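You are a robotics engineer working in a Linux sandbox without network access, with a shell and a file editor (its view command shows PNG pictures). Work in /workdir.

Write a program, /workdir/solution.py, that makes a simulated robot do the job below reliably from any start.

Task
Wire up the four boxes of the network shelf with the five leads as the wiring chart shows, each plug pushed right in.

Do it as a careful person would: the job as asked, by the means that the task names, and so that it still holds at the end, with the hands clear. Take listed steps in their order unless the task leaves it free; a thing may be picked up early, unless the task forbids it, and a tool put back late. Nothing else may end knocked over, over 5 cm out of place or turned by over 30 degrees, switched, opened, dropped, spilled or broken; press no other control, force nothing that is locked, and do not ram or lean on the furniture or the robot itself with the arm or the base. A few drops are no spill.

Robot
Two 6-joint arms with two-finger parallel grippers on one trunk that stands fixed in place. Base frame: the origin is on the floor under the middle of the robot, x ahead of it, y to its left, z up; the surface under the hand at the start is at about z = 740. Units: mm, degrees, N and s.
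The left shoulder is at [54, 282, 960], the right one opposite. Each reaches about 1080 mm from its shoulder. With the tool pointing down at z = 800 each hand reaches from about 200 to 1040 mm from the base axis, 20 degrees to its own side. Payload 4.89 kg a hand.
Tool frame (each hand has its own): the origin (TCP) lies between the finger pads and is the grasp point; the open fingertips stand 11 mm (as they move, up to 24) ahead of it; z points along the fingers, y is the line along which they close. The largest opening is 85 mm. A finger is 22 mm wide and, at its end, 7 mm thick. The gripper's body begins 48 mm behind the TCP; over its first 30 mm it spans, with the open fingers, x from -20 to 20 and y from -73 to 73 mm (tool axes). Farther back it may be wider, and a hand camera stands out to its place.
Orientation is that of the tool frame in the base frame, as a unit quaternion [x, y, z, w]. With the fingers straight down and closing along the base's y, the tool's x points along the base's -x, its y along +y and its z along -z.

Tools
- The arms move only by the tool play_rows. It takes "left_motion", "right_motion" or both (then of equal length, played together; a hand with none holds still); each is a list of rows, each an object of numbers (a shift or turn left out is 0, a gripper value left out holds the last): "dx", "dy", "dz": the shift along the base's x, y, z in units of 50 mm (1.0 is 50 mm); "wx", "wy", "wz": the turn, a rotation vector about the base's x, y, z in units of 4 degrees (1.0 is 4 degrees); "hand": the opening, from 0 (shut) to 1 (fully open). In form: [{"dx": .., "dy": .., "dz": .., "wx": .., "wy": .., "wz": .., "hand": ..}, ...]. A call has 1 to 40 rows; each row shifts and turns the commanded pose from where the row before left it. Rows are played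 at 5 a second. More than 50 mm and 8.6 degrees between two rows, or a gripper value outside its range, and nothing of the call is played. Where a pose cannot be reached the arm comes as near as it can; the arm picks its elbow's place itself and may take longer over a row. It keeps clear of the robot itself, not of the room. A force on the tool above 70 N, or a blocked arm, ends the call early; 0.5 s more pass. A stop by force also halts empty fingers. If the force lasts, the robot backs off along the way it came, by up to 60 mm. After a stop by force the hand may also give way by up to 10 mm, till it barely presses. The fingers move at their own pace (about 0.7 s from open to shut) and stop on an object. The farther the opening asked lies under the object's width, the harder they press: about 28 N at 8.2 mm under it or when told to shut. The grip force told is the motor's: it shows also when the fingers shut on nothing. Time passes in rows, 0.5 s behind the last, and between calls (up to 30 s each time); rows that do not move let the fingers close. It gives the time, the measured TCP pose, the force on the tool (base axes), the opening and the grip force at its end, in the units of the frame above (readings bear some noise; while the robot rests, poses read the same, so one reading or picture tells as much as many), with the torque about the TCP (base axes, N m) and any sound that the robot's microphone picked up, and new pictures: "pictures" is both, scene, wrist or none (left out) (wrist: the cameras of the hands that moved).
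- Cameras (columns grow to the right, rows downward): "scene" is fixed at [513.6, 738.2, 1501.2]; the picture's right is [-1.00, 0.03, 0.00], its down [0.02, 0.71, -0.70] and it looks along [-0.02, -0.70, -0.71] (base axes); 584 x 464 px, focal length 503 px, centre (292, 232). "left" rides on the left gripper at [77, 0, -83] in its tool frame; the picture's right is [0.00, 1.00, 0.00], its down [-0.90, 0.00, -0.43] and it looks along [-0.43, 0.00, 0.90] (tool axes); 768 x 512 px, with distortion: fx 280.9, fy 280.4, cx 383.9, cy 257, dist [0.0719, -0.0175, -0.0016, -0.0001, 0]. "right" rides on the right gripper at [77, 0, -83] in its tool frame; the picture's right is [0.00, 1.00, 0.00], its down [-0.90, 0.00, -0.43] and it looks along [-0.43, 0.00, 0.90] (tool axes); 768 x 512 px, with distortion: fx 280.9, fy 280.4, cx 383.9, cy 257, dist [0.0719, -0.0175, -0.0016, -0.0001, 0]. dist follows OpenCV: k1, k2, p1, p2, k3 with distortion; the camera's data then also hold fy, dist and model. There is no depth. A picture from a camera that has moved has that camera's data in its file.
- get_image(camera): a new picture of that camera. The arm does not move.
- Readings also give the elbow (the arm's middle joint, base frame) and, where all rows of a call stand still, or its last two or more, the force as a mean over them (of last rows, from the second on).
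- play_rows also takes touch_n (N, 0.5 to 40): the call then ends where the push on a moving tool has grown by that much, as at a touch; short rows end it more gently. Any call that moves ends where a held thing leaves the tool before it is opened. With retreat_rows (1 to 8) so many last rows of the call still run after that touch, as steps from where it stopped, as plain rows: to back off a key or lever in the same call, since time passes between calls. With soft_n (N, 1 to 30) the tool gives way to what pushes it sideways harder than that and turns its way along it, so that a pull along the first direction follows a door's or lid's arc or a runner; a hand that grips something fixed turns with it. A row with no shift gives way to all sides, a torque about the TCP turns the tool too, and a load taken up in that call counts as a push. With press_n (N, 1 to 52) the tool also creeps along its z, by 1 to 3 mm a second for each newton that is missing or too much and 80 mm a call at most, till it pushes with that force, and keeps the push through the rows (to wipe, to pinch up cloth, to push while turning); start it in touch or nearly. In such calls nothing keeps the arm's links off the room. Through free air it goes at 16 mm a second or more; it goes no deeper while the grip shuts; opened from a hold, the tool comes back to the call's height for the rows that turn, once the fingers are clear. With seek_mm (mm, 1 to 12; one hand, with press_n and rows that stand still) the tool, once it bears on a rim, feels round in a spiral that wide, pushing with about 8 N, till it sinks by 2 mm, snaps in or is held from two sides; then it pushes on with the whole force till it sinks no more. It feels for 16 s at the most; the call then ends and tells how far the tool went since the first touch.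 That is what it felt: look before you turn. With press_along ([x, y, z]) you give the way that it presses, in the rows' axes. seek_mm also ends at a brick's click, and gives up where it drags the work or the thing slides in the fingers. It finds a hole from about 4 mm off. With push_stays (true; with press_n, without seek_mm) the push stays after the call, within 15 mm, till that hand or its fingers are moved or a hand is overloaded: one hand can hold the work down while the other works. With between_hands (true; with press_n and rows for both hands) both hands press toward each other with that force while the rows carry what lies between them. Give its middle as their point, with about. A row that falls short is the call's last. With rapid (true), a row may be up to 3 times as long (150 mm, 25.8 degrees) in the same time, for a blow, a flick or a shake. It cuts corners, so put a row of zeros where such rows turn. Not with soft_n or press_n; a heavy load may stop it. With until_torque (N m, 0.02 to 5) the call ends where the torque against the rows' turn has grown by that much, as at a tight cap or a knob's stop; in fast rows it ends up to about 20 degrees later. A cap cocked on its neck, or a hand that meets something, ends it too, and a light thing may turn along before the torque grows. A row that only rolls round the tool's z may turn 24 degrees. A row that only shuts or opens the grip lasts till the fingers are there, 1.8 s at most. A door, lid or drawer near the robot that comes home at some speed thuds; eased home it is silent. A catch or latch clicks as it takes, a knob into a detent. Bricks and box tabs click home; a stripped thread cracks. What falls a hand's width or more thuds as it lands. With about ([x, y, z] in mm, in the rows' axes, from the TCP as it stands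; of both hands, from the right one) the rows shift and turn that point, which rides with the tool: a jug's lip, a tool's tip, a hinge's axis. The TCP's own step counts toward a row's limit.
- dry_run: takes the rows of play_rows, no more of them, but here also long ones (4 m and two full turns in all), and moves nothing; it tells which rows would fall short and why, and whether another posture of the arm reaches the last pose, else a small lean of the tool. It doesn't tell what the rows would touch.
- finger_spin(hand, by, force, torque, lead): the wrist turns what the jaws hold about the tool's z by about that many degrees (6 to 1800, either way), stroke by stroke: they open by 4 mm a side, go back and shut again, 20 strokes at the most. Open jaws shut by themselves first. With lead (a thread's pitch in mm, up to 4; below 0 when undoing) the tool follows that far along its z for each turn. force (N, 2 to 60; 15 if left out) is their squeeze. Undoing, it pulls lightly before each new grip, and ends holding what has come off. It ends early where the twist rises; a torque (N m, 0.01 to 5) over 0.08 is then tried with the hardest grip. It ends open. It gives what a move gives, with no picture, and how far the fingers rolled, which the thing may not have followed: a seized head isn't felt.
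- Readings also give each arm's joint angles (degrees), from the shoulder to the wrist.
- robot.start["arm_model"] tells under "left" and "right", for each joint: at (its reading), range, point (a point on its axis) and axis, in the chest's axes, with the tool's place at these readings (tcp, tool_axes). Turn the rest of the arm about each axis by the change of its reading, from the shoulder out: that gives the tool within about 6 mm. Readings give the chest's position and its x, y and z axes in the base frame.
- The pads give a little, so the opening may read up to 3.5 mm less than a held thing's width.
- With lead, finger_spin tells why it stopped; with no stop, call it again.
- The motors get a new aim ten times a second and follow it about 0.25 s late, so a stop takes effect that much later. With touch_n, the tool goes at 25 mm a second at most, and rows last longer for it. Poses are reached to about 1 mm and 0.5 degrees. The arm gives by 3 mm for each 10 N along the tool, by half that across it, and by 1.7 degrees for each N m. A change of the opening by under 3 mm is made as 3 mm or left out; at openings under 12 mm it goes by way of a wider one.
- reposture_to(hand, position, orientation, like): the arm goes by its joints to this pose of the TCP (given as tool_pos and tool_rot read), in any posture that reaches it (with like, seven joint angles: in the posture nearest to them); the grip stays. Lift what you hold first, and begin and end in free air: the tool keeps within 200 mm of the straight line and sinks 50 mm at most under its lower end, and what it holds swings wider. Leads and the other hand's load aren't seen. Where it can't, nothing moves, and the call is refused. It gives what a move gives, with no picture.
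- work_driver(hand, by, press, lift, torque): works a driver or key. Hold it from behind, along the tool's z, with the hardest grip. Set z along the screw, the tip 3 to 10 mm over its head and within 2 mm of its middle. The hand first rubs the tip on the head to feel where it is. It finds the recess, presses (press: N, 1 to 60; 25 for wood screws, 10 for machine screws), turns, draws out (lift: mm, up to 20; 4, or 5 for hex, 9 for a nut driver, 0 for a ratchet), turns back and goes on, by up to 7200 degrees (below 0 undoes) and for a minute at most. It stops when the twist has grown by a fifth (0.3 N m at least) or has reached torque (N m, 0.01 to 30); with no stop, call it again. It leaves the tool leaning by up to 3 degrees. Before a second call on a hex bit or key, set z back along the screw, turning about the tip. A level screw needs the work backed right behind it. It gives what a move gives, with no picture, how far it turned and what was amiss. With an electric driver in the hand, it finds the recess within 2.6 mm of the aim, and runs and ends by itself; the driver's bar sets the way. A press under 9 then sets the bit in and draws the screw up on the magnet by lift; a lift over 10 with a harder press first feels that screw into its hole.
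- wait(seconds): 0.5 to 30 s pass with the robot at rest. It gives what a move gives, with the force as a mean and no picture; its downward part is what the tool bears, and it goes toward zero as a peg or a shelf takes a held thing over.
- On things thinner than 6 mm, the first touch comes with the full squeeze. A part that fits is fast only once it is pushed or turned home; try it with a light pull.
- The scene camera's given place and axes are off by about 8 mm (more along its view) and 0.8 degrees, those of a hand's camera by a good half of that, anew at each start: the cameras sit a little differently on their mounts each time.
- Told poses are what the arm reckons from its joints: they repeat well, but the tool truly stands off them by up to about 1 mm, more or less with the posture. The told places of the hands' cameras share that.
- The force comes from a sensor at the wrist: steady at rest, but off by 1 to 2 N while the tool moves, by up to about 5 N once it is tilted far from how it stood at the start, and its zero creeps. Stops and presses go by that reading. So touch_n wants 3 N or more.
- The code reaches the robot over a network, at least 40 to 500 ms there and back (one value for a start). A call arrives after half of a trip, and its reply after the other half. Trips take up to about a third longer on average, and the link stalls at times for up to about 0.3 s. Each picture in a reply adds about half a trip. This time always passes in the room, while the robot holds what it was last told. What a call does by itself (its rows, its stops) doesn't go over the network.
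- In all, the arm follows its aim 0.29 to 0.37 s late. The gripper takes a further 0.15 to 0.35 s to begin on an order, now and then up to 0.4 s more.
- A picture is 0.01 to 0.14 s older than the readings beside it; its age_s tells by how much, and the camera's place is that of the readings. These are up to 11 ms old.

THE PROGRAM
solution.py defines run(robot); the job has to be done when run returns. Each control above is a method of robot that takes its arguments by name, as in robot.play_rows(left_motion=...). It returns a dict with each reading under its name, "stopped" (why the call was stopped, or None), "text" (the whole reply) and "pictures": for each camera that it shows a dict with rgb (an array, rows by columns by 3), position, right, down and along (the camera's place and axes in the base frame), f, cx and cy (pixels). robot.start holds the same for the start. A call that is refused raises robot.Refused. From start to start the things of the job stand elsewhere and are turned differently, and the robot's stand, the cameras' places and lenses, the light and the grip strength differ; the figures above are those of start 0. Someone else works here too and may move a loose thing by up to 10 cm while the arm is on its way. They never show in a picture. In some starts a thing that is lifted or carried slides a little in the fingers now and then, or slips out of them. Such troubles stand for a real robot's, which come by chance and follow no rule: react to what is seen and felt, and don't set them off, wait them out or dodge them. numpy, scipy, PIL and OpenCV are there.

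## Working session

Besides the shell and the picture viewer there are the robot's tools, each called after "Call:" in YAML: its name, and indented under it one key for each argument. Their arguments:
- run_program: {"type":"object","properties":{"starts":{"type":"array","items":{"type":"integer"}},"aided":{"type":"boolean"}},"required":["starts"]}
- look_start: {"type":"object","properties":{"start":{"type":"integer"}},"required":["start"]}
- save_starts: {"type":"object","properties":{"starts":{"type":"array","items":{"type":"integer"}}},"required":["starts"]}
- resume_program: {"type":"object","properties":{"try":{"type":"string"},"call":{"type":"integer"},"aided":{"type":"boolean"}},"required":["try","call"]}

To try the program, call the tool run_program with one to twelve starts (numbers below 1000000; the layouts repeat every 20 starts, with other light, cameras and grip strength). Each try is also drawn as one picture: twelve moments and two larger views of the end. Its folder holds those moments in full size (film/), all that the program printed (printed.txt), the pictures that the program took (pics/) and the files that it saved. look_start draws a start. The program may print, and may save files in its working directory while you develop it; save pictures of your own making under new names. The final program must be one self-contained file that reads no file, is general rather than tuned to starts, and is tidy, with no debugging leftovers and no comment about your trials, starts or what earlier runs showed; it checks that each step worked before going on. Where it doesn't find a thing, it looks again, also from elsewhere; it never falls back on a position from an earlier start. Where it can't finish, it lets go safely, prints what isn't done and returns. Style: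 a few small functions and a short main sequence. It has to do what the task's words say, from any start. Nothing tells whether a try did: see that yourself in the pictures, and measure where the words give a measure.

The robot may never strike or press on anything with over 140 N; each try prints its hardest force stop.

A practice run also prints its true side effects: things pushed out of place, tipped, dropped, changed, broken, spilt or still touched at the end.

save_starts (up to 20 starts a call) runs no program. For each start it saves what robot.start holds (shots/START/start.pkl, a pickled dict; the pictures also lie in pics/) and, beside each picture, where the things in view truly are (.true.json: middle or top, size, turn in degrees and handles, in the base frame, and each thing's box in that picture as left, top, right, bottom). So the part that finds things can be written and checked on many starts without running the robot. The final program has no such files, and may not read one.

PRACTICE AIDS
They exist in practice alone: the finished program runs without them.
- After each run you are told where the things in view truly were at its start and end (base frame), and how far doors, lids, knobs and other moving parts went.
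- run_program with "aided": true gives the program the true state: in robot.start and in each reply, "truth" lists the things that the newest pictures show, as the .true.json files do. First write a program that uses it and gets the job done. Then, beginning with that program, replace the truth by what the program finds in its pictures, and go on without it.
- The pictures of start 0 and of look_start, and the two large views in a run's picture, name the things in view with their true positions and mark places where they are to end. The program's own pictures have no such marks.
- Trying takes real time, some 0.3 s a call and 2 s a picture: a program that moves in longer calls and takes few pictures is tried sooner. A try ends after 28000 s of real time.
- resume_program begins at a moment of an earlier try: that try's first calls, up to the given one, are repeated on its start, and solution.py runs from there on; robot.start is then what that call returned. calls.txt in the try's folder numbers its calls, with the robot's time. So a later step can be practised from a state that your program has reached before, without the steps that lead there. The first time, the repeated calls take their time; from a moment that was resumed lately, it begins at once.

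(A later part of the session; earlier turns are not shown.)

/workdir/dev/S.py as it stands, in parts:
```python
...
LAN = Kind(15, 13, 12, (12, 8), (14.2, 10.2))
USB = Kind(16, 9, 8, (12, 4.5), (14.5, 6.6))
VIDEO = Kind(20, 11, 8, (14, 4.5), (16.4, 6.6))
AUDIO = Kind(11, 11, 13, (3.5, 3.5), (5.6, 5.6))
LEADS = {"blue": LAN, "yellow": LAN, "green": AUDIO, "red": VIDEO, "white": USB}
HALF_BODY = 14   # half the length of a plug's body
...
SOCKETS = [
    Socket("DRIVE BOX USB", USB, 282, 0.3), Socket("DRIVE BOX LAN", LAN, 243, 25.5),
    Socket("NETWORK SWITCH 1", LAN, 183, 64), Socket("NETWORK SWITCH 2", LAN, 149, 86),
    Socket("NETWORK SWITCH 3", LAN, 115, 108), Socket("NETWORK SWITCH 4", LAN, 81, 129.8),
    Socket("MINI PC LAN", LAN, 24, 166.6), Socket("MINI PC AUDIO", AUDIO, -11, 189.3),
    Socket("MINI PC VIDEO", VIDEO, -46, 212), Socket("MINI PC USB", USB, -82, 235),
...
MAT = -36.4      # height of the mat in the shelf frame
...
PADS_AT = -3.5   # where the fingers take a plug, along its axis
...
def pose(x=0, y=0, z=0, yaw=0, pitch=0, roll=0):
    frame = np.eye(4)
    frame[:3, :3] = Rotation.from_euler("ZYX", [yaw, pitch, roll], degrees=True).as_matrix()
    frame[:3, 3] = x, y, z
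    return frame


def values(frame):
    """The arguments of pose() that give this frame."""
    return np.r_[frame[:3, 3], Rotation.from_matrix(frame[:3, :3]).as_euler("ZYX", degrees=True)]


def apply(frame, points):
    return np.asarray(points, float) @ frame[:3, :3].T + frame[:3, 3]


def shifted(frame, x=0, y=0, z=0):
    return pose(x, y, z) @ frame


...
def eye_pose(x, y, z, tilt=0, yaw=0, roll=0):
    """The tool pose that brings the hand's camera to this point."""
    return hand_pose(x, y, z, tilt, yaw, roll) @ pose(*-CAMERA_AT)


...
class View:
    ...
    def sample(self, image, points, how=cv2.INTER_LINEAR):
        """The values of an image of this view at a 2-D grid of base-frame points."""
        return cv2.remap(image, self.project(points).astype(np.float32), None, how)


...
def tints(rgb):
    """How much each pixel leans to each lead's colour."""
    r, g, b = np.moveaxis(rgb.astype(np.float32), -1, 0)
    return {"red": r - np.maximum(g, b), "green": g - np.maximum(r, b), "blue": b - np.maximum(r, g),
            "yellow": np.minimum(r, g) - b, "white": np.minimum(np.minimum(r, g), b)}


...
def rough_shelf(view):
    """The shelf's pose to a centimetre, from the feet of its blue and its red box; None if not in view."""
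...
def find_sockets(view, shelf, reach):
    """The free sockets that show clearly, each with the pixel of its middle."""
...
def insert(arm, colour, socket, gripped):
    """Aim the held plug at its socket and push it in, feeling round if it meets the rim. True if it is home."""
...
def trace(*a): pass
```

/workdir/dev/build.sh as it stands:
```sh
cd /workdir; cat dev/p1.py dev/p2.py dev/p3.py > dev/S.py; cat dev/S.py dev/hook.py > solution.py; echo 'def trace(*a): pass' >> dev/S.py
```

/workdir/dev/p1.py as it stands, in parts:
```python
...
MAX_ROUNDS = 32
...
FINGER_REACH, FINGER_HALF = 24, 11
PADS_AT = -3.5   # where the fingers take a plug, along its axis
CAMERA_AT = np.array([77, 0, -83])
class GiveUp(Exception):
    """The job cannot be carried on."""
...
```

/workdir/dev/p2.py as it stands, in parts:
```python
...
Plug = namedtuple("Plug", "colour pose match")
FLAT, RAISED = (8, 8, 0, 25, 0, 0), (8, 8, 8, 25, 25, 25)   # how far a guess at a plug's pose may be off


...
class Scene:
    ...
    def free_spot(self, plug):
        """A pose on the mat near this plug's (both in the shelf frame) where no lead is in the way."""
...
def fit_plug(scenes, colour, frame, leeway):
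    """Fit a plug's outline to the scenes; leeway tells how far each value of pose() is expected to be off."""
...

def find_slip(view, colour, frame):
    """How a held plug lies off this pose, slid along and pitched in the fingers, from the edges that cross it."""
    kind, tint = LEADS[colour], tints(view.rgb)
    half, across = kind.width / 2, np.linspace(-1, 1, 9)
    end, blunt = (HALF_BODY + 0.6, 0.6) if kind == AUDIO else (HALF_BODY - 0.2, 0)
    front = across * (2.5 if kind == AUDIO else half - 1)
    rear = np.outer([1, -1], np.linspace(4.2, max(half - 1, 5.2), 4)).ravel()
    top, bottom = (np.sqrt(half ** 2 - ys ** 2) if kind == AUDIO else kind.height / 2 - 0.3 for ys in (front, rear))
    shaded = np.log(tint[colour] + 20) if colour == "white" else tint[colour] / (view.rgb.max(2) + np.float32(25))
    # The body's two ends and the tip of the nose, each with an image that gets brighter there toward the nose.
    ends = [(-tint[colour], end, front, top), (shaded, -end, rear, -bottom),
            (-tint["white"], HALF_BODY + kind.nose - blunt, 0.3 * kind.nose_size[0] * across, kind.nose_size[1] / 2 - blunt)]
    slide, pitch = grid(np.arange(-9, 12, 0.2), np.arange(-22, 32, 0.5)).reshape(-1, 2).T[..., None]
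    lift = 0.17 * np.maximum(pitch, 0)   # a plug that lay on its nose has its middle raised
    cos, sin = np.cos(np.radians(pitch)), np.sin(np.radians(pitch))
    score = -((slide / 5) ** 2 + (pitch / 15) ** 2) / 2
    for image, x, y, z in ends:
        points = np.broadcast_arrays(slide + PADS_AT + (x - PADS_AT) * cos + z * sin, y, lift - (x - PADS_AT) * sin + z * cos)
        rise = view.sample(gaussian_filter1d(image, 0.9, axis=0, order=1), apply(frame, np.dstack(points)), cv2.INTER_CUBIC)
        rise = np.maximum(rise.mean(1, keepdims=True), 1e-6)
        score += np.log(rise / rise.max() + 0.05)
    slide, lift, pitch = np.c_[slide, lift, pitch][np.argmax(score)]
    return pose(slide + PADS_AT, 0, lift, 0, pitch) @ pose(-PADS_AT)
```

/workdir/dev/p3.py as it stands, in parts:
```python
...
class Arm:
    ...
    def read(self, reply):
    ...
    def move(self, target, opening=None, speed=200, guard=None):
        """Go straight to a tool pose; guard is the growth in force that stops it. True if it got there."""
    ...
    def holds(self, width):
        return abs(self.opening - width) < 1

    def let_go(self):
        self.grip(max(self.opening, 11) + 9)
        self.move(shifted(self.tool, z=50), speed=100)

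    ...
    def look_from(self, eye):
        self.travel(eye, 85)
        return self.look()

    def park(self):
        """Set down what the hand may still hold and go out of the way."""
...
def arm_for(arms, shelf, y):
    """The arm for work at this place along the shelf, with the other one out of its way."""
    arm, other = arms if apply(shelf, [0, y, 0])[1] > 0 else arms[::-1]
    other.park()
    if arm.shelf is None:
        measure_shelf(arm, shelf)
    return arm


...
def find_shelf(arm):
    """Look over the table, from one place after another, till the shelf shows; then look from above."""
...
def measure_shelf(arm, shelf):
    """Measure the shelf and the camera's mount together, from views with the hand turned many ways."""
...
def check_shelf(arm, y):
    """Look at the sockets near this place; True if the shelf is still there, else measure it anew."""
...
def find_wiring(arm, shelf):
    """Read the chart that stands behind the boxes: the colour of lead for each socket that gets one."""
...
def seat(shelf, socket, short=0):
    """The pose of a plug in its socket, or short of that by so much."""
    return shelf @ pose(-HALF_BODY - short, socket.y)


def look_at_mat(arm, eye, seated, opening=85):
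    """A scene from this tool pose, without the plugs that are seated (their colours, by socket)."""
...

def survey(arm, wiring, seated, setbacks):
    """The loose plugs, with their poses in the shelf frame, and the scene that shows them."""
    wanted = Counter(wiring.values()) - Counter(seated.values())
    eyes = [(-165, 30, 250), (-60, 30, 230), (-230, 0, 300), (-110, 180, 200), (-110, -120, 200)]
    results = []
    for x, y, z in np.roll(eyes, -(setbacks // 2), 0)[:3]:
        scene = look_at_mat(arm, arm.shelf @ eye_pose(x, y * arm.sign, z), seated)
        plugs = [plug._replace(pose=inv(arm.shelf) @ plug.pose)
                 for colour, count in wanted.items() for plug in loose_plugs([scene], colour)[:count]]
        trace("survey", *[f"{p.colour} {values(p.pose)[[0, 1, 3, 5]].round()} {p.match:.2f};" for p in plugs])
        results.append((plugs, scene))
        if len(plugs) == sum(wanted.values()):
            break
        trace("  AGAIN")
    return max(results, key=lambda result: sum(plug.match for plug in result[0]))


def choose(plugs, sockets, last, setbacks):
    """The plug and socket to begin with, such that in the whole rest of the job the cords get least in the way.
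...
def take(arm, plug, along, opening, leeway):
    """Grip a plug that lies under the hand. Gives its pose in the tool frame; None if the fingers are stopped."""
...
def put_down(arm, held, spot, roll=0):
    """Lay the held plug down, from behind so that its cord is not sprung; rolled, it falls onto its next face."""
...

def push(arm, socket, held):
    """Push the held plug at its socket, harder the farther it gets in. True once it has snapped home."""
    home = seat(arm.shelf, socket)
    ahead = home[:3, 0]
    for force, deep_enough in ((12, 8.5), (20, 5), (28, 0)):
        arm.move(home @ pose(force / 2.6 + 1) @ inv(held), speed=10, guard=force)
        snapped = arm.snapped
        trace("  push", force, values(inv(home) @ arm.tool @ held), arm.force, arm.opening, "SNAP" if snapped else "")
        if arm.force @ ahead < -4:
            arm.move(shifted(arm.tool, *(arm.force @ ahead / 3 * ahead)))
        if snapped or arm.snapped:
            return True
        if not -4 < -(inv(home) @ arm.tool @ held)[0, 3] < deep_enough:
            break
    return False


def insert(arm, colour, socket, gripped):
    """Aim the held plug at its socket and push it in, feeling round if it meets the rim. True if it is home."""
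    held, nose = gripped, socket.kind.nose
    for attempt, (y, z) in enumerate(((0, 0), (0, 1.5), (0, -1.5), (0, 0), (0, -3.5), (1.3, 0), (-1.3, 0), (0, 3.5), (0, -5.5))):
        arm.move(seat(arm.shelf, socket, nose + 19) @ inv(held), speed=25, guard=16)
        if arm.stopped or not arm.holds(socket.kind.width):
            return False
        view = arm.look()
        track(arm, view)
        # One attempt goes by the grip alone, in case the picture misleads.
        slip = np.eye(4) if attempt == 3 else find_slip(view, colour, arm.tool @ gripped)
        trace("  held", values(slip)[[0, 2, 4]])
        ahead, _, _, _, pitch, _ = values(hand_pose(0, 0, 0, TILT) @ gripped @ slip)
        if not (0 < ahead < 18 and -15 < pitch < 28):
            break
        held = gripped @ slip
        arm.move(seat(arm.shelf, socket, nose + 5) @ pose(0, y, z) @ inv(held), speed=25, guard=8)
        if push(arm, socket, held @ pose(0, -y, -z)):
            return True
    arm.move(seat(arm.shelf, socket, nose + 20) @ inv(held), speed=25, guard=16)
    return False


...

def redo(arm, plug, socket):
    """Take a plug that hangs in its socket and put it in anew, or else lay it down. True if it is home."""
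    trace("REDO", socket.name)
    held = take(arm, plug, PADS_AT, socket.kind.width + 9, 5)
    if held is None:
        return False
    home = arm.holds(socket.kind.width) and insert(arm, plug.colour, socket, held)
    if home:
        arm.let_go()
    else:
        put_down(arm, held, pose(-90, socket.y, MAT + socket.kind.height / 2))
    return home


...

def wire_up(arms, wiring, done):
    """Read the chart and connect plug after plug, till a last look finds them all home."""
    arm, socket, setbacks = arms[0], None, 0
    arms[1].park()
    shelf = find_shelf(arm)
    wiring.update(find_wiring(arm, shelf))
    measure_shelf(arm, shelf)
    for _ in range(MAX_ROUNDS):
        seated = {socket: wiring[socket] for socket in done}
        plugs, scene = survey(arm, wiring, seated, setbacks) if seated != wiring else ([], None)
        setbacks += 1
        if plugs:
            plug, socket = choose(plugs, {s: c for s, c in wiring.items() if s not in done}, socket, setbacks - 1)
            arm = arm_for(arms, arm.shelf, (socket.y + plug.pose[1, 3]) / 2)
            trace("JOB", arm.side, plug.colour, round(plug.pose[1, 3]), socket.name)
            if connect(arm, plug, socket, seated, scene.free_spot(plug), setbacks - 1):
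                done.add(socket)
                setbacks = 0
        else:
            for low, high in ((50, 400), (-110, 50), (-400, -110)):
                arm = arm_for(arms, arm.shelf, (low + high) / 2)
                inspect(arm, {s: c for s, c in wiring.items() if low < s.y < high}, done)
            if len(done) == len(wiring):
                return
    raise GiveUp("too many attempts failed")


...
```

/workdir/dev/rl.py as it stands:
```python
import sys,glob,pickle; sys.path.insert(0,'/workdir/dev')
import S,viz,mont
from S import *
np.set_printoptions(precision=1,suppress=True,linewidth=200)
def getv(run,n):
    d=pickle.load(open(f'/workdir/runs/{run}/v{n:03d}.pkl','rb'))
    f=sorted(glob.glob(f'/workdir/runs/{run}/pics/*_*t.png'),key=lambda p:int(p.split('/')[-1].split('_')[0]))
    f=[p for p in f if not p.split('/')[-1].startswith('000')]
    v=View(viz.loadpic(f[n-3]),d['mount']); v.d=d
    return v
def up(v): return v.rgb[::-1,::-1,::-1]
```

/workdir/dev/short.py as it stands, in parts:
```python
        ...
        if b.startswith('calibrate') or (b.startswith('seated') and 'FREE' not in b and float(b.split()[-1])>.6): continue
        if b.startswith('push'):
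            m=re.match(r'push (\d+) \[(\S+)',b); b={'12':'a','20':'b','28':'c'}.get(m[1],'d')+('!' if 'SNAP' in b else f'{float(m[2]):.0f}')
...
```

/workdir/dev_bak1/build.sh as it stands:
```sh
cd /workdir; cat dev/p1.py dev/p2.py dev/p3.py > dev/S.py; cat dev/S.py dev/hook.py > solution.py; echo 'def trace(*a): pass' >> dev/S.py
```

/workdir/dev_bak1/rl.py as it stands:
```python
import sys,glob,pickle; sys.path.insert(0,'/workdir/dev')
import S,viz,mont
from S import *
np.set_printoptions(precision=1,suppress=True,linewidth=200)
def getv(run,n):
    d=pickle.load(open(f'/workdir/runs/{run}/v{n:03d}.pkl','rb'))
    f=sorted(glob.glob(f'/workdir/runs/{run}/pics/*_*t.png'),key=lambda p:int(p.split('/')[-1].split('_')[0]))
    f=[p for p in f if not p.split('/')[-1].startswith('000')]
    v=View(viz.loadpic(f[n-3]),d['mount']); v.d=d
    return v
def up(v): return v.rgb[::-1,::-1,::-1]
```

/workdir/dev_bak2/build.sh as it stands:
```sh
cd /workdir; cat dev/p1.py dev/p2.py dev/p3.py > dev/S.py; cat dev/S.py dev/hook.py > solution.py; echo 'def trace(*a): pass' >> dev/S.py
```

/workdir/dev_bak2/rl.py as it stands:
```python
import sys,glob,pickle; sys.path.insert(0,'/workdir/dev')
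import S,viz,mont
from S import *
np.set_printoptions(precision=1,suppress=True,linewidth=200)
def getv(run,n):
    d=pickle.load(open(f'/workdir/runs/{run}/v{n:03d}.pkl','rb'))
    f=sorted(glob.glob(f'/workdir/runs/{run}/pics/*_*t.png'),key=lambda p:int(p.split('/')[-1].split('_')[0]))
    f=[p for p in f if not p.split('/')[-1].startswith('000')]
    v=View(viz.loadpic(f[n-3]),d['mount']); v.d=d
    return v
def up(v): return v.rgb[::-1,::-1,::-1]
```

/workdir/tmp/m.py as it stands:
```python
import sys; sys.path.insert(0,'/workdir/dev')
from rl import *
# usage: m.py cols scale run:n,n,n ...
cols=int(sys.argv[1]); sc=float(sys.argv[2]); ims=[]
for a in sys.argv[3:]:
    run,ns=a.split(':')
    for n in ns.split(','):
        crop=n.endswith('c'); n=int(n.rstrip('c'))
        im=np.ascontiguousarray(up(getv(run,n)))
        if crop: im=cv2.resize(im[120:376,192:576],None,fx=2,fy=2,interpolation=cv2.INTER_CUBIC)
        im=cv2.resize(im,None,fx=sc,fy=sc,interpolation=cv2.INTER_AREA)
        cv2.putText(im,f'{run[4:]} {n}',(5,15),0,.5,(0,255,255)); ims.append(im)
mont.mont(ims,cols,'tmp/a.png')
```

View /workdir/tmp/a.png

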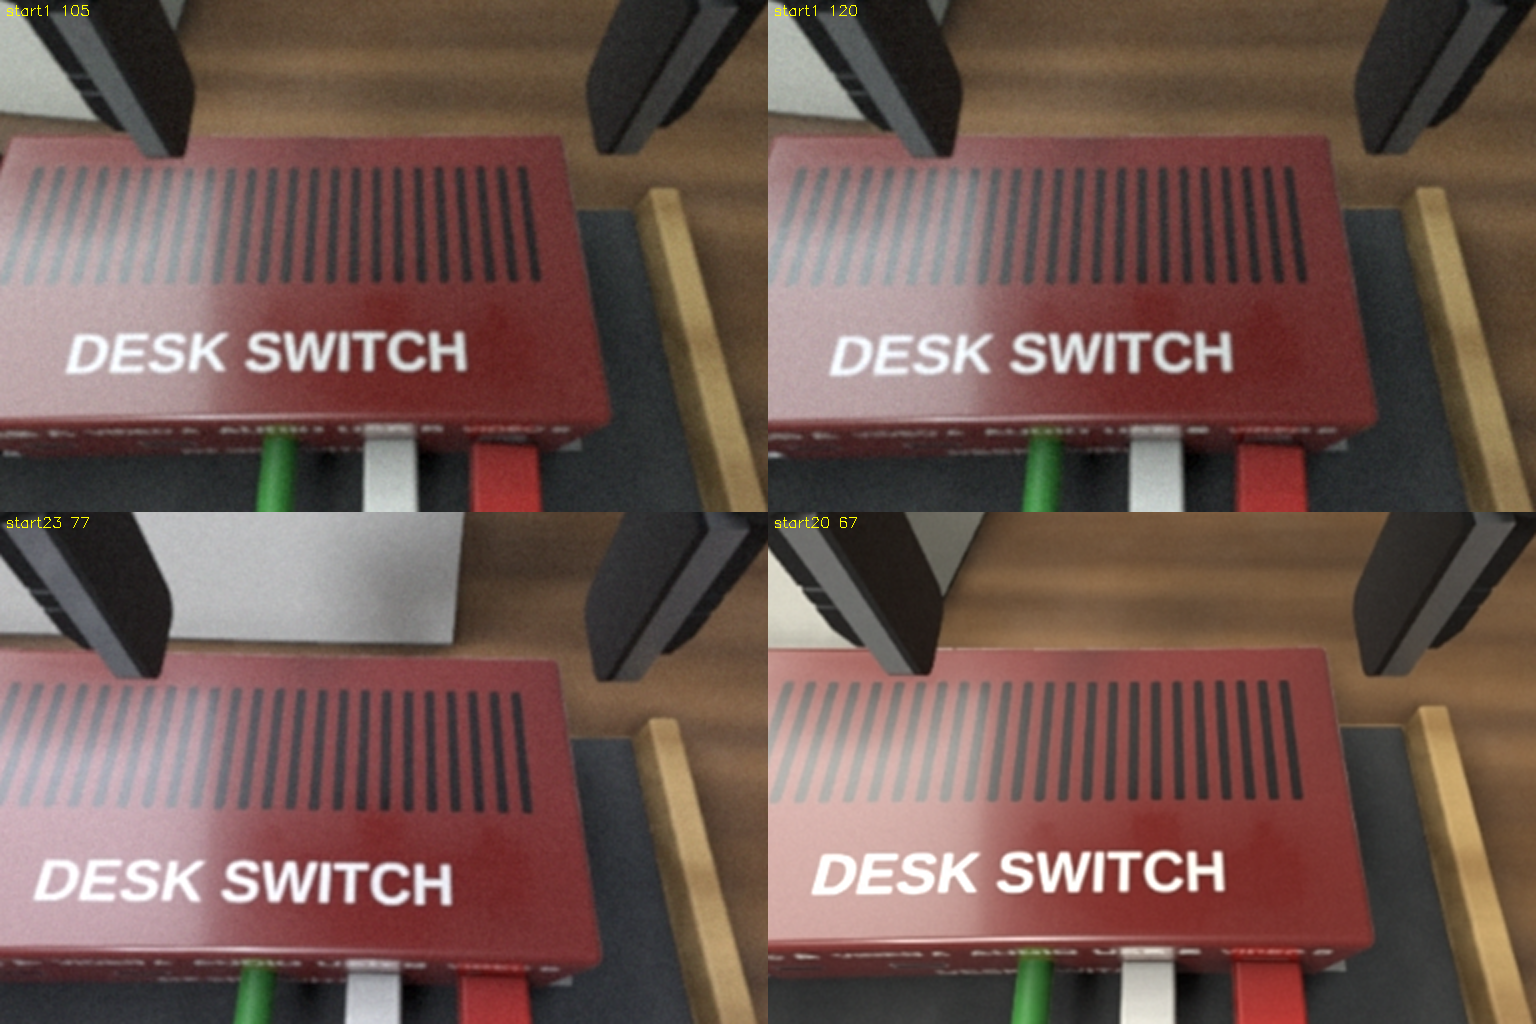

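```bash
cd /workdir && grep -A12 "JOB right red -316" runs/015_start1/log.txt | cut -c1-150; grep JOB runs/015_start1/log.txt | cut -d' ' -f4- | tr '\n' ';'; python tmp/m.py 2 1 015_start1:92,95,104,119
```

```text
[357 681s p92] JOB right red -316 MINI PC VIDEO
[360 687s p93]   track [0.14, -0.1, -0.0, -0.03] 4
[364 694s p94]   close [ -64.8 -316.6  -30.9    4.2    0.     0. ] 0.93;
[367 700s p94]   grip 20.0 None [0.4 0.3 0.2]
[371 718s p95]   track [-0.13, -0.26, -0.0, -0.03] 4
[371 718s p95]   held [0.2 0.  0. ]
[373 723s p95]   push 12 [-3.7 -0.3 -0.3 -0.3  0.5  0.1] [0.  0.5 0.5] 20.0 
[374 725s p95]   push 20 [ 1.1 -0.3 -0.2  0.   0.3  0.1] [ 0.2  0.6 -0.1] 20.0 SNAP
[374 725s p95]   ok 20.0 stopped in row 8 (right hand): the force on the tool changed by as much as was asked; the commanded pose now lies on the row'
[381 738s p96]   track [-0.04, 0.22, -0.0, 0.0] 3
[386 744s p98]   seated NETWORK SWITCH 3 6.3 0.94 
[386 744s p98] REDO NETWORK SWITCH 3
[390 753s p98]   grip 15.2 None [ 0.2  0.5 -0.1]
JOB right red -245 DESK SWITCH VIDEO B;JOB right green -36 MINI PC AUDIO;JOB left green -13 MINI PC AUDIO;JOB right green 22 MINI PC AUDIO;JOB right green 37 MINI PC AUDIO;JOB right white -104 MINI PC USB;JOB right white -177 DESK SWITCH USB B;JOB right green 15 DESK SWITCH AUDIO;JOB left blue 105 NETWORK SWITCH 3;JOB left yellow 246 MINI PC LAN;JOB left blue 178 DRIVE BOX LAN;JOB left yellow 299 NETWORK SWITCH 1;JOB right red -316 MINI PC VIDEO;JOB right white -86 MINI PC USB;
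```

View /workdir/tmp/a.png

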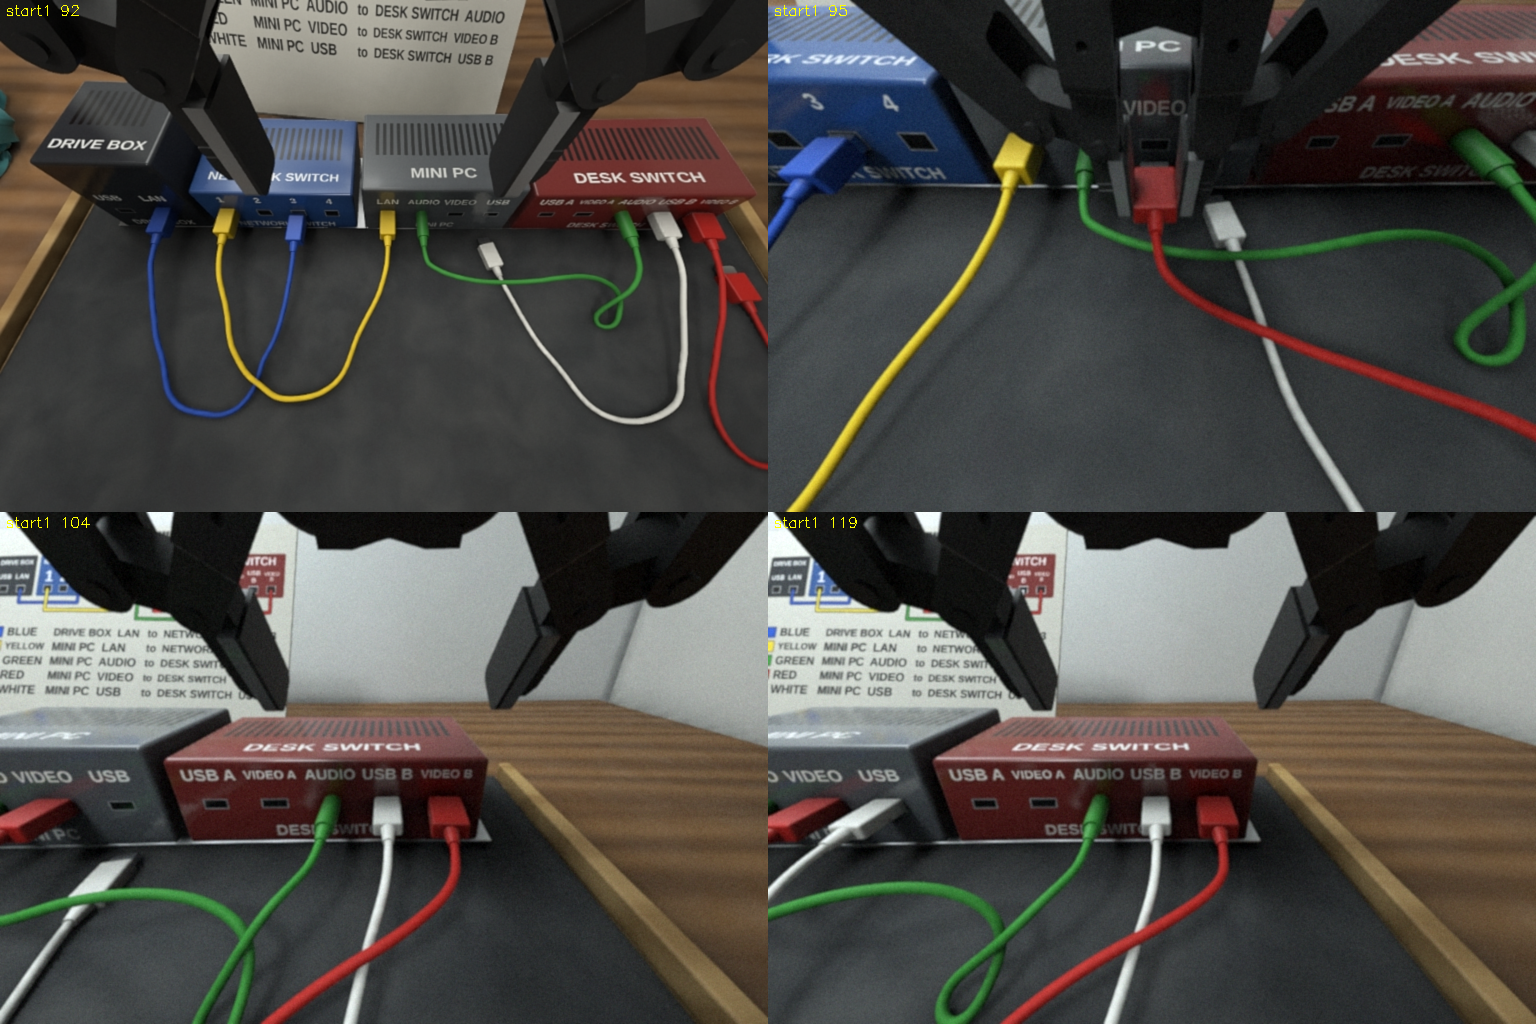

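```bash
cd /workdir && sh dev/build.sh && cat > tmp/g1.py <<'E'
import sys; sys.path.insert(0,'/workdir/dev')
from rl import *
import re,collections
by={s.name:s for s in SOCKETS}
col={"DRIVE BOX LAN":"blue","NETWORK SWITCH 3":"blue","NETWORK SWITCH 1":"yellow","MINI PC LAN":"yellow","MINI PC AUDIO":"green","DESK SWITCH AUDIO":"green","MINI PC VIDEO":"red","DESK SWITCH VIDEO B":"red","MINI PC USB":"white","DESK SWITCH USB B":"white"}
def rear(view,shelf,s,c):
    k=s.kind; half=k.width/2
    ys=np.outer([1,-1],np.linspace(4.3,max(half-1,4.9),4)).ravel()
    gaps=np.arange(-3,9,0.1)[:,None]
    z=np.sqrt(half**2-ys**2) if k==AUDIO else k.height/2-0.3
    pts=np.dstack(np.broadcast_arrays(-2*HALF_BODY-gaps,s.y+ys,z))
    im=tints(view.rgb)[c]
    r=view.sample(gaussian_filter1d(im,0.9,axis=0,order=1),apply(shelf,pts),cv2.INTER_CUBIC).mean(1)
    return gaps[np.argmax(r),0]
out=[]
for run in sorted(sum([glob.glob(f'runs/{a}*') for a in ('009','010','014','015')],[])):
    g=collections.defaultdict(list)
    for l in open(run+'/log.txt'):
        m=re.search(r'p(\d+)\] +seated (.*?) (-?\d+\.\d) (\d\.\d+)',l)
        if m and float(m[4])>.6: g[int(m[1])].append((m[2],float(m[3])))
    for p,items in g.items():
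        try: v=getv(run[5:],p)
        except Exception: continue
        if abs(apply(inv(v.d['shelf']),v.position)[2]-185)>15: continue
        out.append((run[5:],p,[(n,a,rear(v,v.d['shelf'],by[n],col[n])) for n,a in items]))
pickle.dump(out,open('tmp/g1.pkl','wb'))
d=collections.defaultdict(list)
for run,p,it in out:
    ma,mb=np.median([x[1:] for x in it],0)
    for n,a,b in it:
        if run[:3]=='015':
            if max(a,b)>.9: print(run,p,n,a,round(b,1),round(b-mb,1))
        else: d[n].append((a,b,a-ma,b-mb))
np.set_printoptions(precision=2)
for n,v in d.items():
    v=np.array(v); print(f'{n:22s}',len(v),v.mean(0),v.std(0),v.max(0))
E
python tmp/g1.py
```

```text
015_start1 98 NETWORK SWITCH 3 6.3 6.0 0.0
015_start1 105 DESK SWITCH VIDEO B 1.1 0.8 1.5
015_start1 120 DESK SWITCH VIDEO B 1.9 1.5 1.7
015_start2 97 MINI PC LAN 5.2 6.2 0.0
015_start3 91 NETWORK SWITCH 1 4.4 3.6 3.6
015_start3 98 DESK SWITCH AUDIO 6.1 6.1 0.0
DRIVE BOX LAN          15 [-0.88 -0.35 -0.99  0.02] [0.53 0.23 0.53 0.16] [0.5 0.  0.6 0.6]
NETWORK SWITCH 3       15 [ 0.36 -0.39  0.25 -0.02] [0.28 0.26 0.19 0.1 ] [0.8 0.  0.6 0.2]
NETWORK SWITCH 1       15 [ 0.15 -0.37  0.03  0.01] [0.29 0.21 0.11 0.04] [0.7 0.  0.4 0.1]
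MINI PC LAN            15 [-0.53 -0.42  0.04 -0.08] [0.28 0.24 0.16 0.09] [-0.1  -0.1   0.4   0.05]
MINI PC AUDIO          15 [-1.11 -0.31 -0.54  0.03] [0.32 0.27 0.1  0.06] [-0.6   0.   -0.35  0.15]
MINI PC VIDEO          15 [-0.48 -0.31  0.09  0.03] [0.29 0.28 0.15 0.04] [0.   0.   0.45 0.1 ]
MINI PC USB            15 [-0.41 -0.41  0.16 -0.07] [0.35 0.27 0.17 0.09] [ 0.2 -0.1  0.5  0.1]
DESK SWITCH AUDIO      15 [-0.17 -0.25 -0.    0.09] [0.46 0.45 0.15 0.27] [0.6 0.6 0.4 0.9]
DESK SWITCH VIDEO B    15 [ 0.09 -0.31  0.26  0.03] [0.54 0.52 0.24 0.13] [1.4 1.  0.9 0.5]
DESK SWITCH USB B      15 [-0.36 -0.39 -0.19 -0.05] [0.49 0.45 0.2  0.05] [0.5 0.5 0.  0. ]
```

```bash
cd /workdir && cat > tmp/g2.py <<'E'
import sys,time; sys.path.insert(0,'/workdir/dev')
from rl import *
import re
res=[]
for run in sorted(sum([glob.glob(f'runs/{a}*') for a in ('013','014')],[])):
    ps=[int(m[1]) for m in (re.search(r'p(\d+)\] survey',l) for l in open(run+'/log.txt')) if m]
    for p in ps[::2]:
        try: v=getv(run[5:],p)
        except Exception: continue
        t=time.time(); r=rough_shelf(v); t=time.time()-t
        e=apply(inv(v.d['shelf']),v.position)
        res.append((run[5:],p,e,None if r is None else values(inv(v.d['shelf'])@r)[[0,1,3]]))
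print(len(res),t,sum(r[3] is None for r in res))
a=np.array([r[3] for r in res if r[3] is not None]); print(a.mean(0),a.std(0),abs(a).max(0))
for r in res:
    if r[3] is None or norm(r[3][:2])>14: print(r)
E
python tmp/g2.py | head -30
```

```text
121 0.5576767921447754 2
[ 0.5 10.8 -0. ] [ 3.  15.1  0.7] [ 7.7 58.7  2.9]
('013_start10', 42, array([-166.1,  -30.4,  255.5]), array([ 1.3, 23. ,  0.7]))
('013_start10', 52, array([-166.3,  -30.2,  254.6]), array([ 1.1, 23.3,  0.6]))
('013_start10', 59, array([-162.1,   30.1,  242. ]), array([ 5.9, 15.9,  0.6]))
('013_start10', 67, array([-161.7,   30.4,  242.1]), array([ 5.7, 16. ,  0.6]))
('013_start3', 44, array([-174.1,  -29.2,  256.7]), array([ 6. , 26.2, -0.5]))
('013_start3', 52, array([-160.5,   33.8,  247.1]), array([ 0.8, 18.6, -1. ]))
('013_start3', 62, array([-159.7,   33.4,  246. ]), array([ 0.2, 14.7,  0.9]))
('013_start3', 77, array([-225.2,    3.4,  296.2]), None)
('013_start3', 85, array([-105.3,  183.2,  196.9]), None)
('013_start5', 42, array([-169. ,  -29.5,  258.8]), array([ 2.7, 29.6, -1.1]))
('013_start5', 55, array([-64.8, -29.9, 239. ]), array([ 1.7, 21.6,  0.8]))
('013_start5', 60, array([-234.7,   -0.1,  308.6]), array([  7.7, -58.7,   0.9]))
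('013_start5', 69, array([-167. ,   28.6,  251. ]), array([ 3.4, 15.7,  0.6]))
('013_start5', 85, array([-167. ,   28.8,  250.1]), array([ 3.6, 15.6,  0.7]))
('013_start7', 62, array([-168.6,  -31.6,  252.1]), array([ 1.5, 29. , -0.7]))
('013_start7', 80, array([-162.6,   28.7,  253.1]), array([-1.9, 14.7,  1.2]))
('013_start8', 41, array([-163.9,  -34.9,  245.5]), array([ 4.6, 38.6, -0.1]))
('013_start8', 64, array([-107.9,  115.7,  196. ]), array([ 0.7, 22.9, -0. ]))
('013_start8', 69, array([-108.5, -185.2,  195.3]), array([  0.8, -21. ,  -0.1]))
('013_start8', 71, array([-162.5,  -34.2,  245.5]), array([ 4.9, 39. , -0.1]))
('013_start8', 76, array([-163.1,  -34.9,  245.5]), array([ 4.8, 38.7,  0. ]))
('013_start8', 81, array([-163.6,  -34.5,  245.2]), array([ 4.5, 38.8, -0. ]))
('013_start8', 89, array([-163.3,  -34.1,  245.4]), array([ 4.5, 38.9, -0. ]))
('013_start8', 112, array([-109.7,  115.3,  195.1]), array([ 0.4, 23.1, -0.1]))
('013_start8', 117, array([-108.7, -185.3,  195.6]), array([  0.3, -21. ,  -0.1]))
('013_start8', 119, array([-163. ,  -34.9,  246. ]), array([ 4.4, 39. , -0.1]))
('013_start8', 124, array([-163.2,  -34.2,  245.3]), array([ 4.3, 38.9, -0. ]))
('013_start8', 129, array([-163.4,  -34.7,  245.5]), array([ 4.2, 39. , -0.1]))
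```

```bash
cd /workdir && python - <<'E'
s=open('dev/p2.py').read()
s=s.replace('''def find_slip(view, colour, frame):''','''def edge_strength(view, image, points):
    """For each row of base-frame points, how steeply an image of this view gets brighter there, away from the robot."""
    return view.sample(gaussian_filter1d(image, 0.9, axis=0, order=1), points, cv2.INTER_CUBIC).mean(1, keepdims=True)


def rear_edge(kind):
    """The y and z of points on the upper rear edge of a plug's body, to both sides of the sleeve."""
    ys = np.outer([1, -1], np.linspace(4.2, max(kind.width / 2 - 1, 5.2), 4)).ravel()
    return ys, np.sqrt(kind.width ** 2 / 4 - ys ** 2) if kind == AUDIO else kind.height / 2 - 0.3


def find_gap(view, colour, home):
    """How far a plug stands out from this pose in its socket, in a view from above."""
    gaps = np.arange(-3, 12, 0.1)[:, None]
    points = np.dstack(np.broadcast_arrays(-HALF_BODY - gaps, *rear_edge(LEADS[colour])))
    return gaps.flat[np.argmax(edge_strength(view, tints(view.rgb)[colour], apply(home, points)))]


def find_slip(view, colour, frame):''')
a=s.index('    kind, tint = LEADS[colour], tints(view.rgb)\n'); b=s.index('    shaded = ')
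s=s[:a]+'''    kind, tint = LEADS[colour], tints(view.rgb)
    half, across = kind.width / 2, np.linspace(-1, 1, 9)
    end, blunt = (HALF_BODY + 0.6, 0.6) if kind == AUDIO else (HALF_BODY - 0.2, 0)
    rear, bottom = rear_edge(kind)
    front = across * (2.5 if kind == AUDIO else half - 1)
    top = np.sqrt(half ** 2 - front ** 2) if kind == AUDIO else bottom
'''+s[b:]
s=s.replace('''        rise = view.sample(gaussian_filter1d(image, 0.9, axis=0, order=1), apply(frame, np.dstack(points)), cv2.INTER_CUBIC)
        rise = np.maximum(rise.mean(1, keepdims=True), 1e-6)
''','''        rise = np.maximum(edge_strength(view, image, apply(frame, np.dstack(points))), 1e-6)
''')
open('dev/p2.py','w').write(s)

s=open('dev/p3.py').read()
s=s.replace('''    if arm.shelf is None:
        measure_shelf(arm, shelf)
    return arm''','''    if arm.shelf is None or norm((arm.shelf - shelf)[:2, 3]) > 12:
        measure_shelf(arm, shelf)
    return arm''')
a=s.index('def push('); b=s.index('def insert(')
s=s[:a]+'''def press(arm, socket, held, force):
    """Press the held plug toward its seat with about this force, then ease off. True if it snapped in."""
    home = seat(arm.shelf, socket)
    ahead = home[:3, 0]
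    arm.move(home @ pose(force / STIFFNESS + 1) @ inv(held), speed=10, guard=force)
    snapped = arm.snapped
    trace("  push", force, values(inv(home) @ arm.tool @ held), arm.force, arm.opening, "SNAP" if snapped else "")
    if arm.force @ ahead < -4:
        arm.move(shifted(arm.tool, *(arm.force @ ahead / STIFFNESS * ahead)))
    return snapped or arm.snapped


def push(arm, socket, held):
    """Push the held plug at its socket, harder the farther it gets in. True once it has snapped home."""
    for force, deep_enough in ((12, 8.5), (20, 5), (28, 0)):
        if press(arm, socket, held, force):
            return True
        if not -4 < -(inv(seat(arm.shelf, socket)) @ arm.tool @ held)[0, 3] < deep_enough:
            break
    return False


'''+s[b:]
a=s.index('def redo('); b=s.index('def wire_up(')
s=s[:a]+'''def reseat(arm, colour, socket, gap):
    """Press home a plug that stands out by gap; one that merely hangs there is put in anew, or else laid down."""
    trace("REDO", socket.name, round(gap, 1))
    held = take(arm, Plug(colour, seat(arm.shelf, socket, gap), 1), PADS_AT, socket.kind.width + 9, 5)
    if held is None:
        return
    if arm.holds(socket.kind.width):
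        if gap < LOOSE_GAP:
            press(arm, socket, held, 20)
        elif not insert(arm, colour, socket, held):
            return put_down(arm, held, pose(-90, socket.y, MAT + socket.kind.height / 2))
    arm.let_go()


# ---------------------------------------------------------------- the job

def inspect(arm, wiring, done, tolerance):
    """Look at some neighbouring sockets and correct done by what shows. A plug that stands out is pushed in again,
    and counts as done when it is next seen."""
    y = np.mean([socket.y for socket in wiring])
    check_shelf(arm, y)
    free = {socket for socket, _ in find_sockets(arm.look_from(arm.shelf @ eye_pose(-150, y, 95, 40)), arm.shelf, 3)}
    done -= free
    scene = look_at_mat(arm, arm.shelf @ eye_pose(-25, y, 185), {})
    gaps = {socket: find_gap(scene.view, colour, seat(arm.shelf, socket)) for socket, colour in wiring.items()
            if socket not in free
            and fit_plug([scene], colour, seat(arm.shelf, socket, 2), (8, 2, 0, 0, 0, 0)).match > 0.6}
    trace("  gaps", [round(gaps.get(socket, 99), 1) for socket in wiring], "FREE" * len(free & set(wiring)))
    # The plugs are compared with each other, which is finer than the shelf's pose is known.
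    flush = min(np.median([*gaps.values()] or [0]), 0.6)
    proud = [socket for socket, gap in gaps.items() if gap - flush > tolerance]
    done |= set(gaps)
    for socket in proud:
        done.discard(socket)
        reseat(arm, wiring[socket], socket, gaps[socket] - flush)


'''+s[b:]
open('dev/p3.py','w').write(s)
E
sed -n '/^def wire_up/,$p' dev/p3.py
```

```text
def wire_up(arms, wiring, done):
    """Read the chart and connect plug after plug, till a last look finds them all home."""
    arm, socket, setbacks = arms[0], None, 0
    arms[1].park()
    shelf = find_shelf(arm)
    wiring.update(find_wiring(arm, shelf))
    measure_shelf(arm, shelf)
    for _ in range(MAX_ROUNDS):
        seated = {socket: wiring[socket] for socket in done}
        plugs, scene = survey(arm, wiring, seated, setbacks) if seated != wiring else ([], None)
        setbacks += 1
        if plugs:
            plug, socket = choose(plugs, {s: c for s, c in wiring.items() if s not in done}, socket, setbacks - 1)
            arm = arm_for(arms, arm.shelf, (socket.y + plug.pose[1, 3]) / 2)
            trace("JOB", arm.side, plug.colour, round(plug.pose[1, 3]), socket.name)
            if connect(arm, plug, socket, seated, scene.free_spot(plug), setbacks - 1):
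                done.add(socket)
                setbacks = 0
        else:
            for low, high in ((50, 400), (-110, 50), (-400, -110)):
                arm = arm_for(arms, arm.shelf, (low + high) / 2)
                inspect(arm, {s: c for s, c in wiring.items() if low < s.y < high}, done)
            if len(done) == len(wiring):
                return
    raise GiveUp("too many attempts failed")


def run(robot):
    arms, wiring, done = (Arm(robot, "left"), Arm(robot, "right")), {}, set()
    try:
        wire_up(arms, wiring, done)
        print("All ten plugs are home.")
    except (GiveUp, robot.Refused) as reason:
        left = [f"{colour} lead to {socket.name}" for socket, colour in wiring.items() if socket not in done]
        print(f"Stopped, because {reason}. Not done: {', '.join(left) or 'the wiring'}.")
    finally:
        for arm in arms:
            arm.park()
```

```bash
cd /workdir && python - <<'E'
s=open('dev/p3.py').read()
a=s.index('def inspect('); b=s.index('def run(')
s=s[:a]+'''def inspect(arm, wiring, done, tolerance):
    """Look at some neighbouring sockets and correct done by what shows.

    Plugs that stand out by more than tolerance are pushed in again; gives their sockets.
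    """
    y = np.mean([socket.y for socket in wiring])
    check_shelf(arm, y)
    front = arm.look_from(arm.shelf @ eye_pose(-150, y, 95, 40))
    free = {socket for socket, _ in find_sockets(front, arm.shelf, 3)} & set(wiring)
    top = look_at_mat(arm, arm.shelf @ eye_pose(-25, y, 185), {})
    gaps = {socket: find_gap(top.view, colour, seat(arm.shelf, socket)) for socket, colour in wiring.items()
            if socket not in free and fit_plug([top], colour, seat(arm.shelf, socket, 2), IN_SOCKET).match > 0.6}
    trace("  gaps", [round(float(gaps.get(socket, 99)), 1) for socket in wiring], "FREE" * len(free))
    done.difference_update(free)
    done.update(gaps)
    # Comparing the plugs with each other is finer than going by the shelf's pose.
    flush = min(np.median(list(gaps.values()) or [0]), 0.6)
    proud = [socket for socket, gap in gaps.items() if gap - flush > tolerance]
    for socket in proud:
        reseat(arm, wiring[socket], socket, gaps[socket] - flush)
    return proud


def wire_up(arms, wiring, done):
    """Read the chart and connect plug after plug, till a last look finds them all home."""
    arm, socket, setbacks, proud = arms[0], None, 0, []
    arms[1].park()
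    shelf = find_shelf(arm)
    wiring.update(find_wiring(arm, shelf))
    measure_shelf(arm, shelf)
    for _ in range(MAX_ROUNDS):
        seated = {s: colour for s, colour in wiring.items() if s in done}
        wanted = {s: colour for s, colour in wiring.items() if s not in done}
        plugs, scene = survey(arm, wanted, seated, setbacks) if wanted else ([], None)
        if plugs:
            plug, socket = choose(plugs, wanted, socket, setbacks)
            arm = arm_for(arms, arm.shelf, (socket.y + plug.pose[1, 3]) / 2)
            trace("JOB", arm.side, plug.colour, round(plug.pose[1, 3]), socket.name)
            if connect(arm, plug, socket, seated, scene.free_spot(plug), setbacks):
                done.add(socket)
                setbacks = 0
                continue
        else:
            proud = []
            for low, high in STRETCHES:
                arm = arm_for(arms, arm.shelf, (low + high) / 2)
                stretch = {s: colour for s, colour in wiring.items() if low < s.y < high}
                proud += inspect(arm, stretch, done, FINE_GAP if setbacks < 2 else LOOSE_GAP)
            if len(done) == len(wiring) and not proud:
                return
        setbacks += 1
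    done.difference_update(proud)
    raise GiveUp("too many attempts failed")


'''+s[b:]
s=s.replace('''def survey(arm, wiring, seated, setbacks):
    """The loose plugs, with their poses in the shelf frame, and the scene that shows them."""
    wanted = Counter(wiring.values()) - Counter(seated.values())
''','''def survey(arm, wanted, seated, setbacks):
    """The loose plugs for the wanted sockets, with their poses in the shelf frame, and the scene that shows them."""
''')
s=s.replace("for colour, count in wanted.items() for plug","for colour, count in Counter(wanted.values()).items() for plug").replace("len(plugs) == sum(wanted.values())","len(plugs) == len(wanted)")
open('dev/p3.py','w').write(s)
s=open('dev/p2.py').read()
s=s.replace('''FLAT, RAISED = (8, 8, 0, 25, 0, 0), (8, 8, 8, 25, 25, 25)   # how far a guess at a plug's pose may be off
''','''# How far each value of a guess at a plug's pose may be off.
FLAT, RAISED, IN_SOCKET = (8, 8, 0, 25, 0, 0), (8, 8, 8, 25, 25, 25), (8, 2, 0, 0, 0, 0)
''')
open('dev/p2.py','w').write(s)
s=open('dev/p1.py').read()
s=s.replace('''PADS_AT = -3.5 ''','''STIFFNESS = 2.8  # N for each mm that the arm gives when it pushes a plug
FINE_GAP, LOOSE_GAP = 0.7, 2   # a plug this far out is not right in; this far out it merely hangs in its socket
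STRETCHES = ((50, 400), (-110, 50), (-400, -110))   # parts of the shelf that are inspected in one look
PADS_AT = -3.5 ''')
open('dev/p1.py','w').write(s)
s=open('dev/short.py').read()
s=s.replace("        if b.startswith('push'):","        if b.startswith('gaps') and 'FREE' not in b and max(map(float,re.findall(r'-?[\\d.]+',b)))<0.7: continue\n        if b.startswith('push'):")
open('dev/short.py','w').write(s)
E
sed -i 's/force \/ STIFFNESS + 1)/force \/ STIFFNESS + 1.5)/' dev/p3.py
cat > dev/faults.py <<'E'
_F = {"conn": 0}
_connect, _press = connect, press
def connect(arm, *a):
    if "r" not in _F:
        _F["r"] = np.random.default_rng(int(arm.robot.start["pictures"]["scene"]["rgb"].sum()) + 1)
        _F["out"] = set(_F["r"].choice(10, 3, replace=False) + 1)
    _F["conn"] += 1
    return _connect(arm, *a)
def press(arm, socket, held, force):
    r = _press(arm, socket, held, force)
    if r and _F["conn"] in _F["out"]:
        _F["out"].discard(_F["conn"])
        d = _F["r"].uniform(3, 7)
        _Spy_force = []
        arm.move(seat(arm.shelf, socket, d) @ inv(held), speed=5)
        trace("FAULT out", socket.name, round(d, 1), arm.force)
        arm.move(shifted(arm.tool, x=arm.force[0] / 3))
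    return r
E
sh dev/build.sh; cat dev/faults.py >> solution.py; python -c "import solution"; rm -f log.txt
```

```text
(no output)
```

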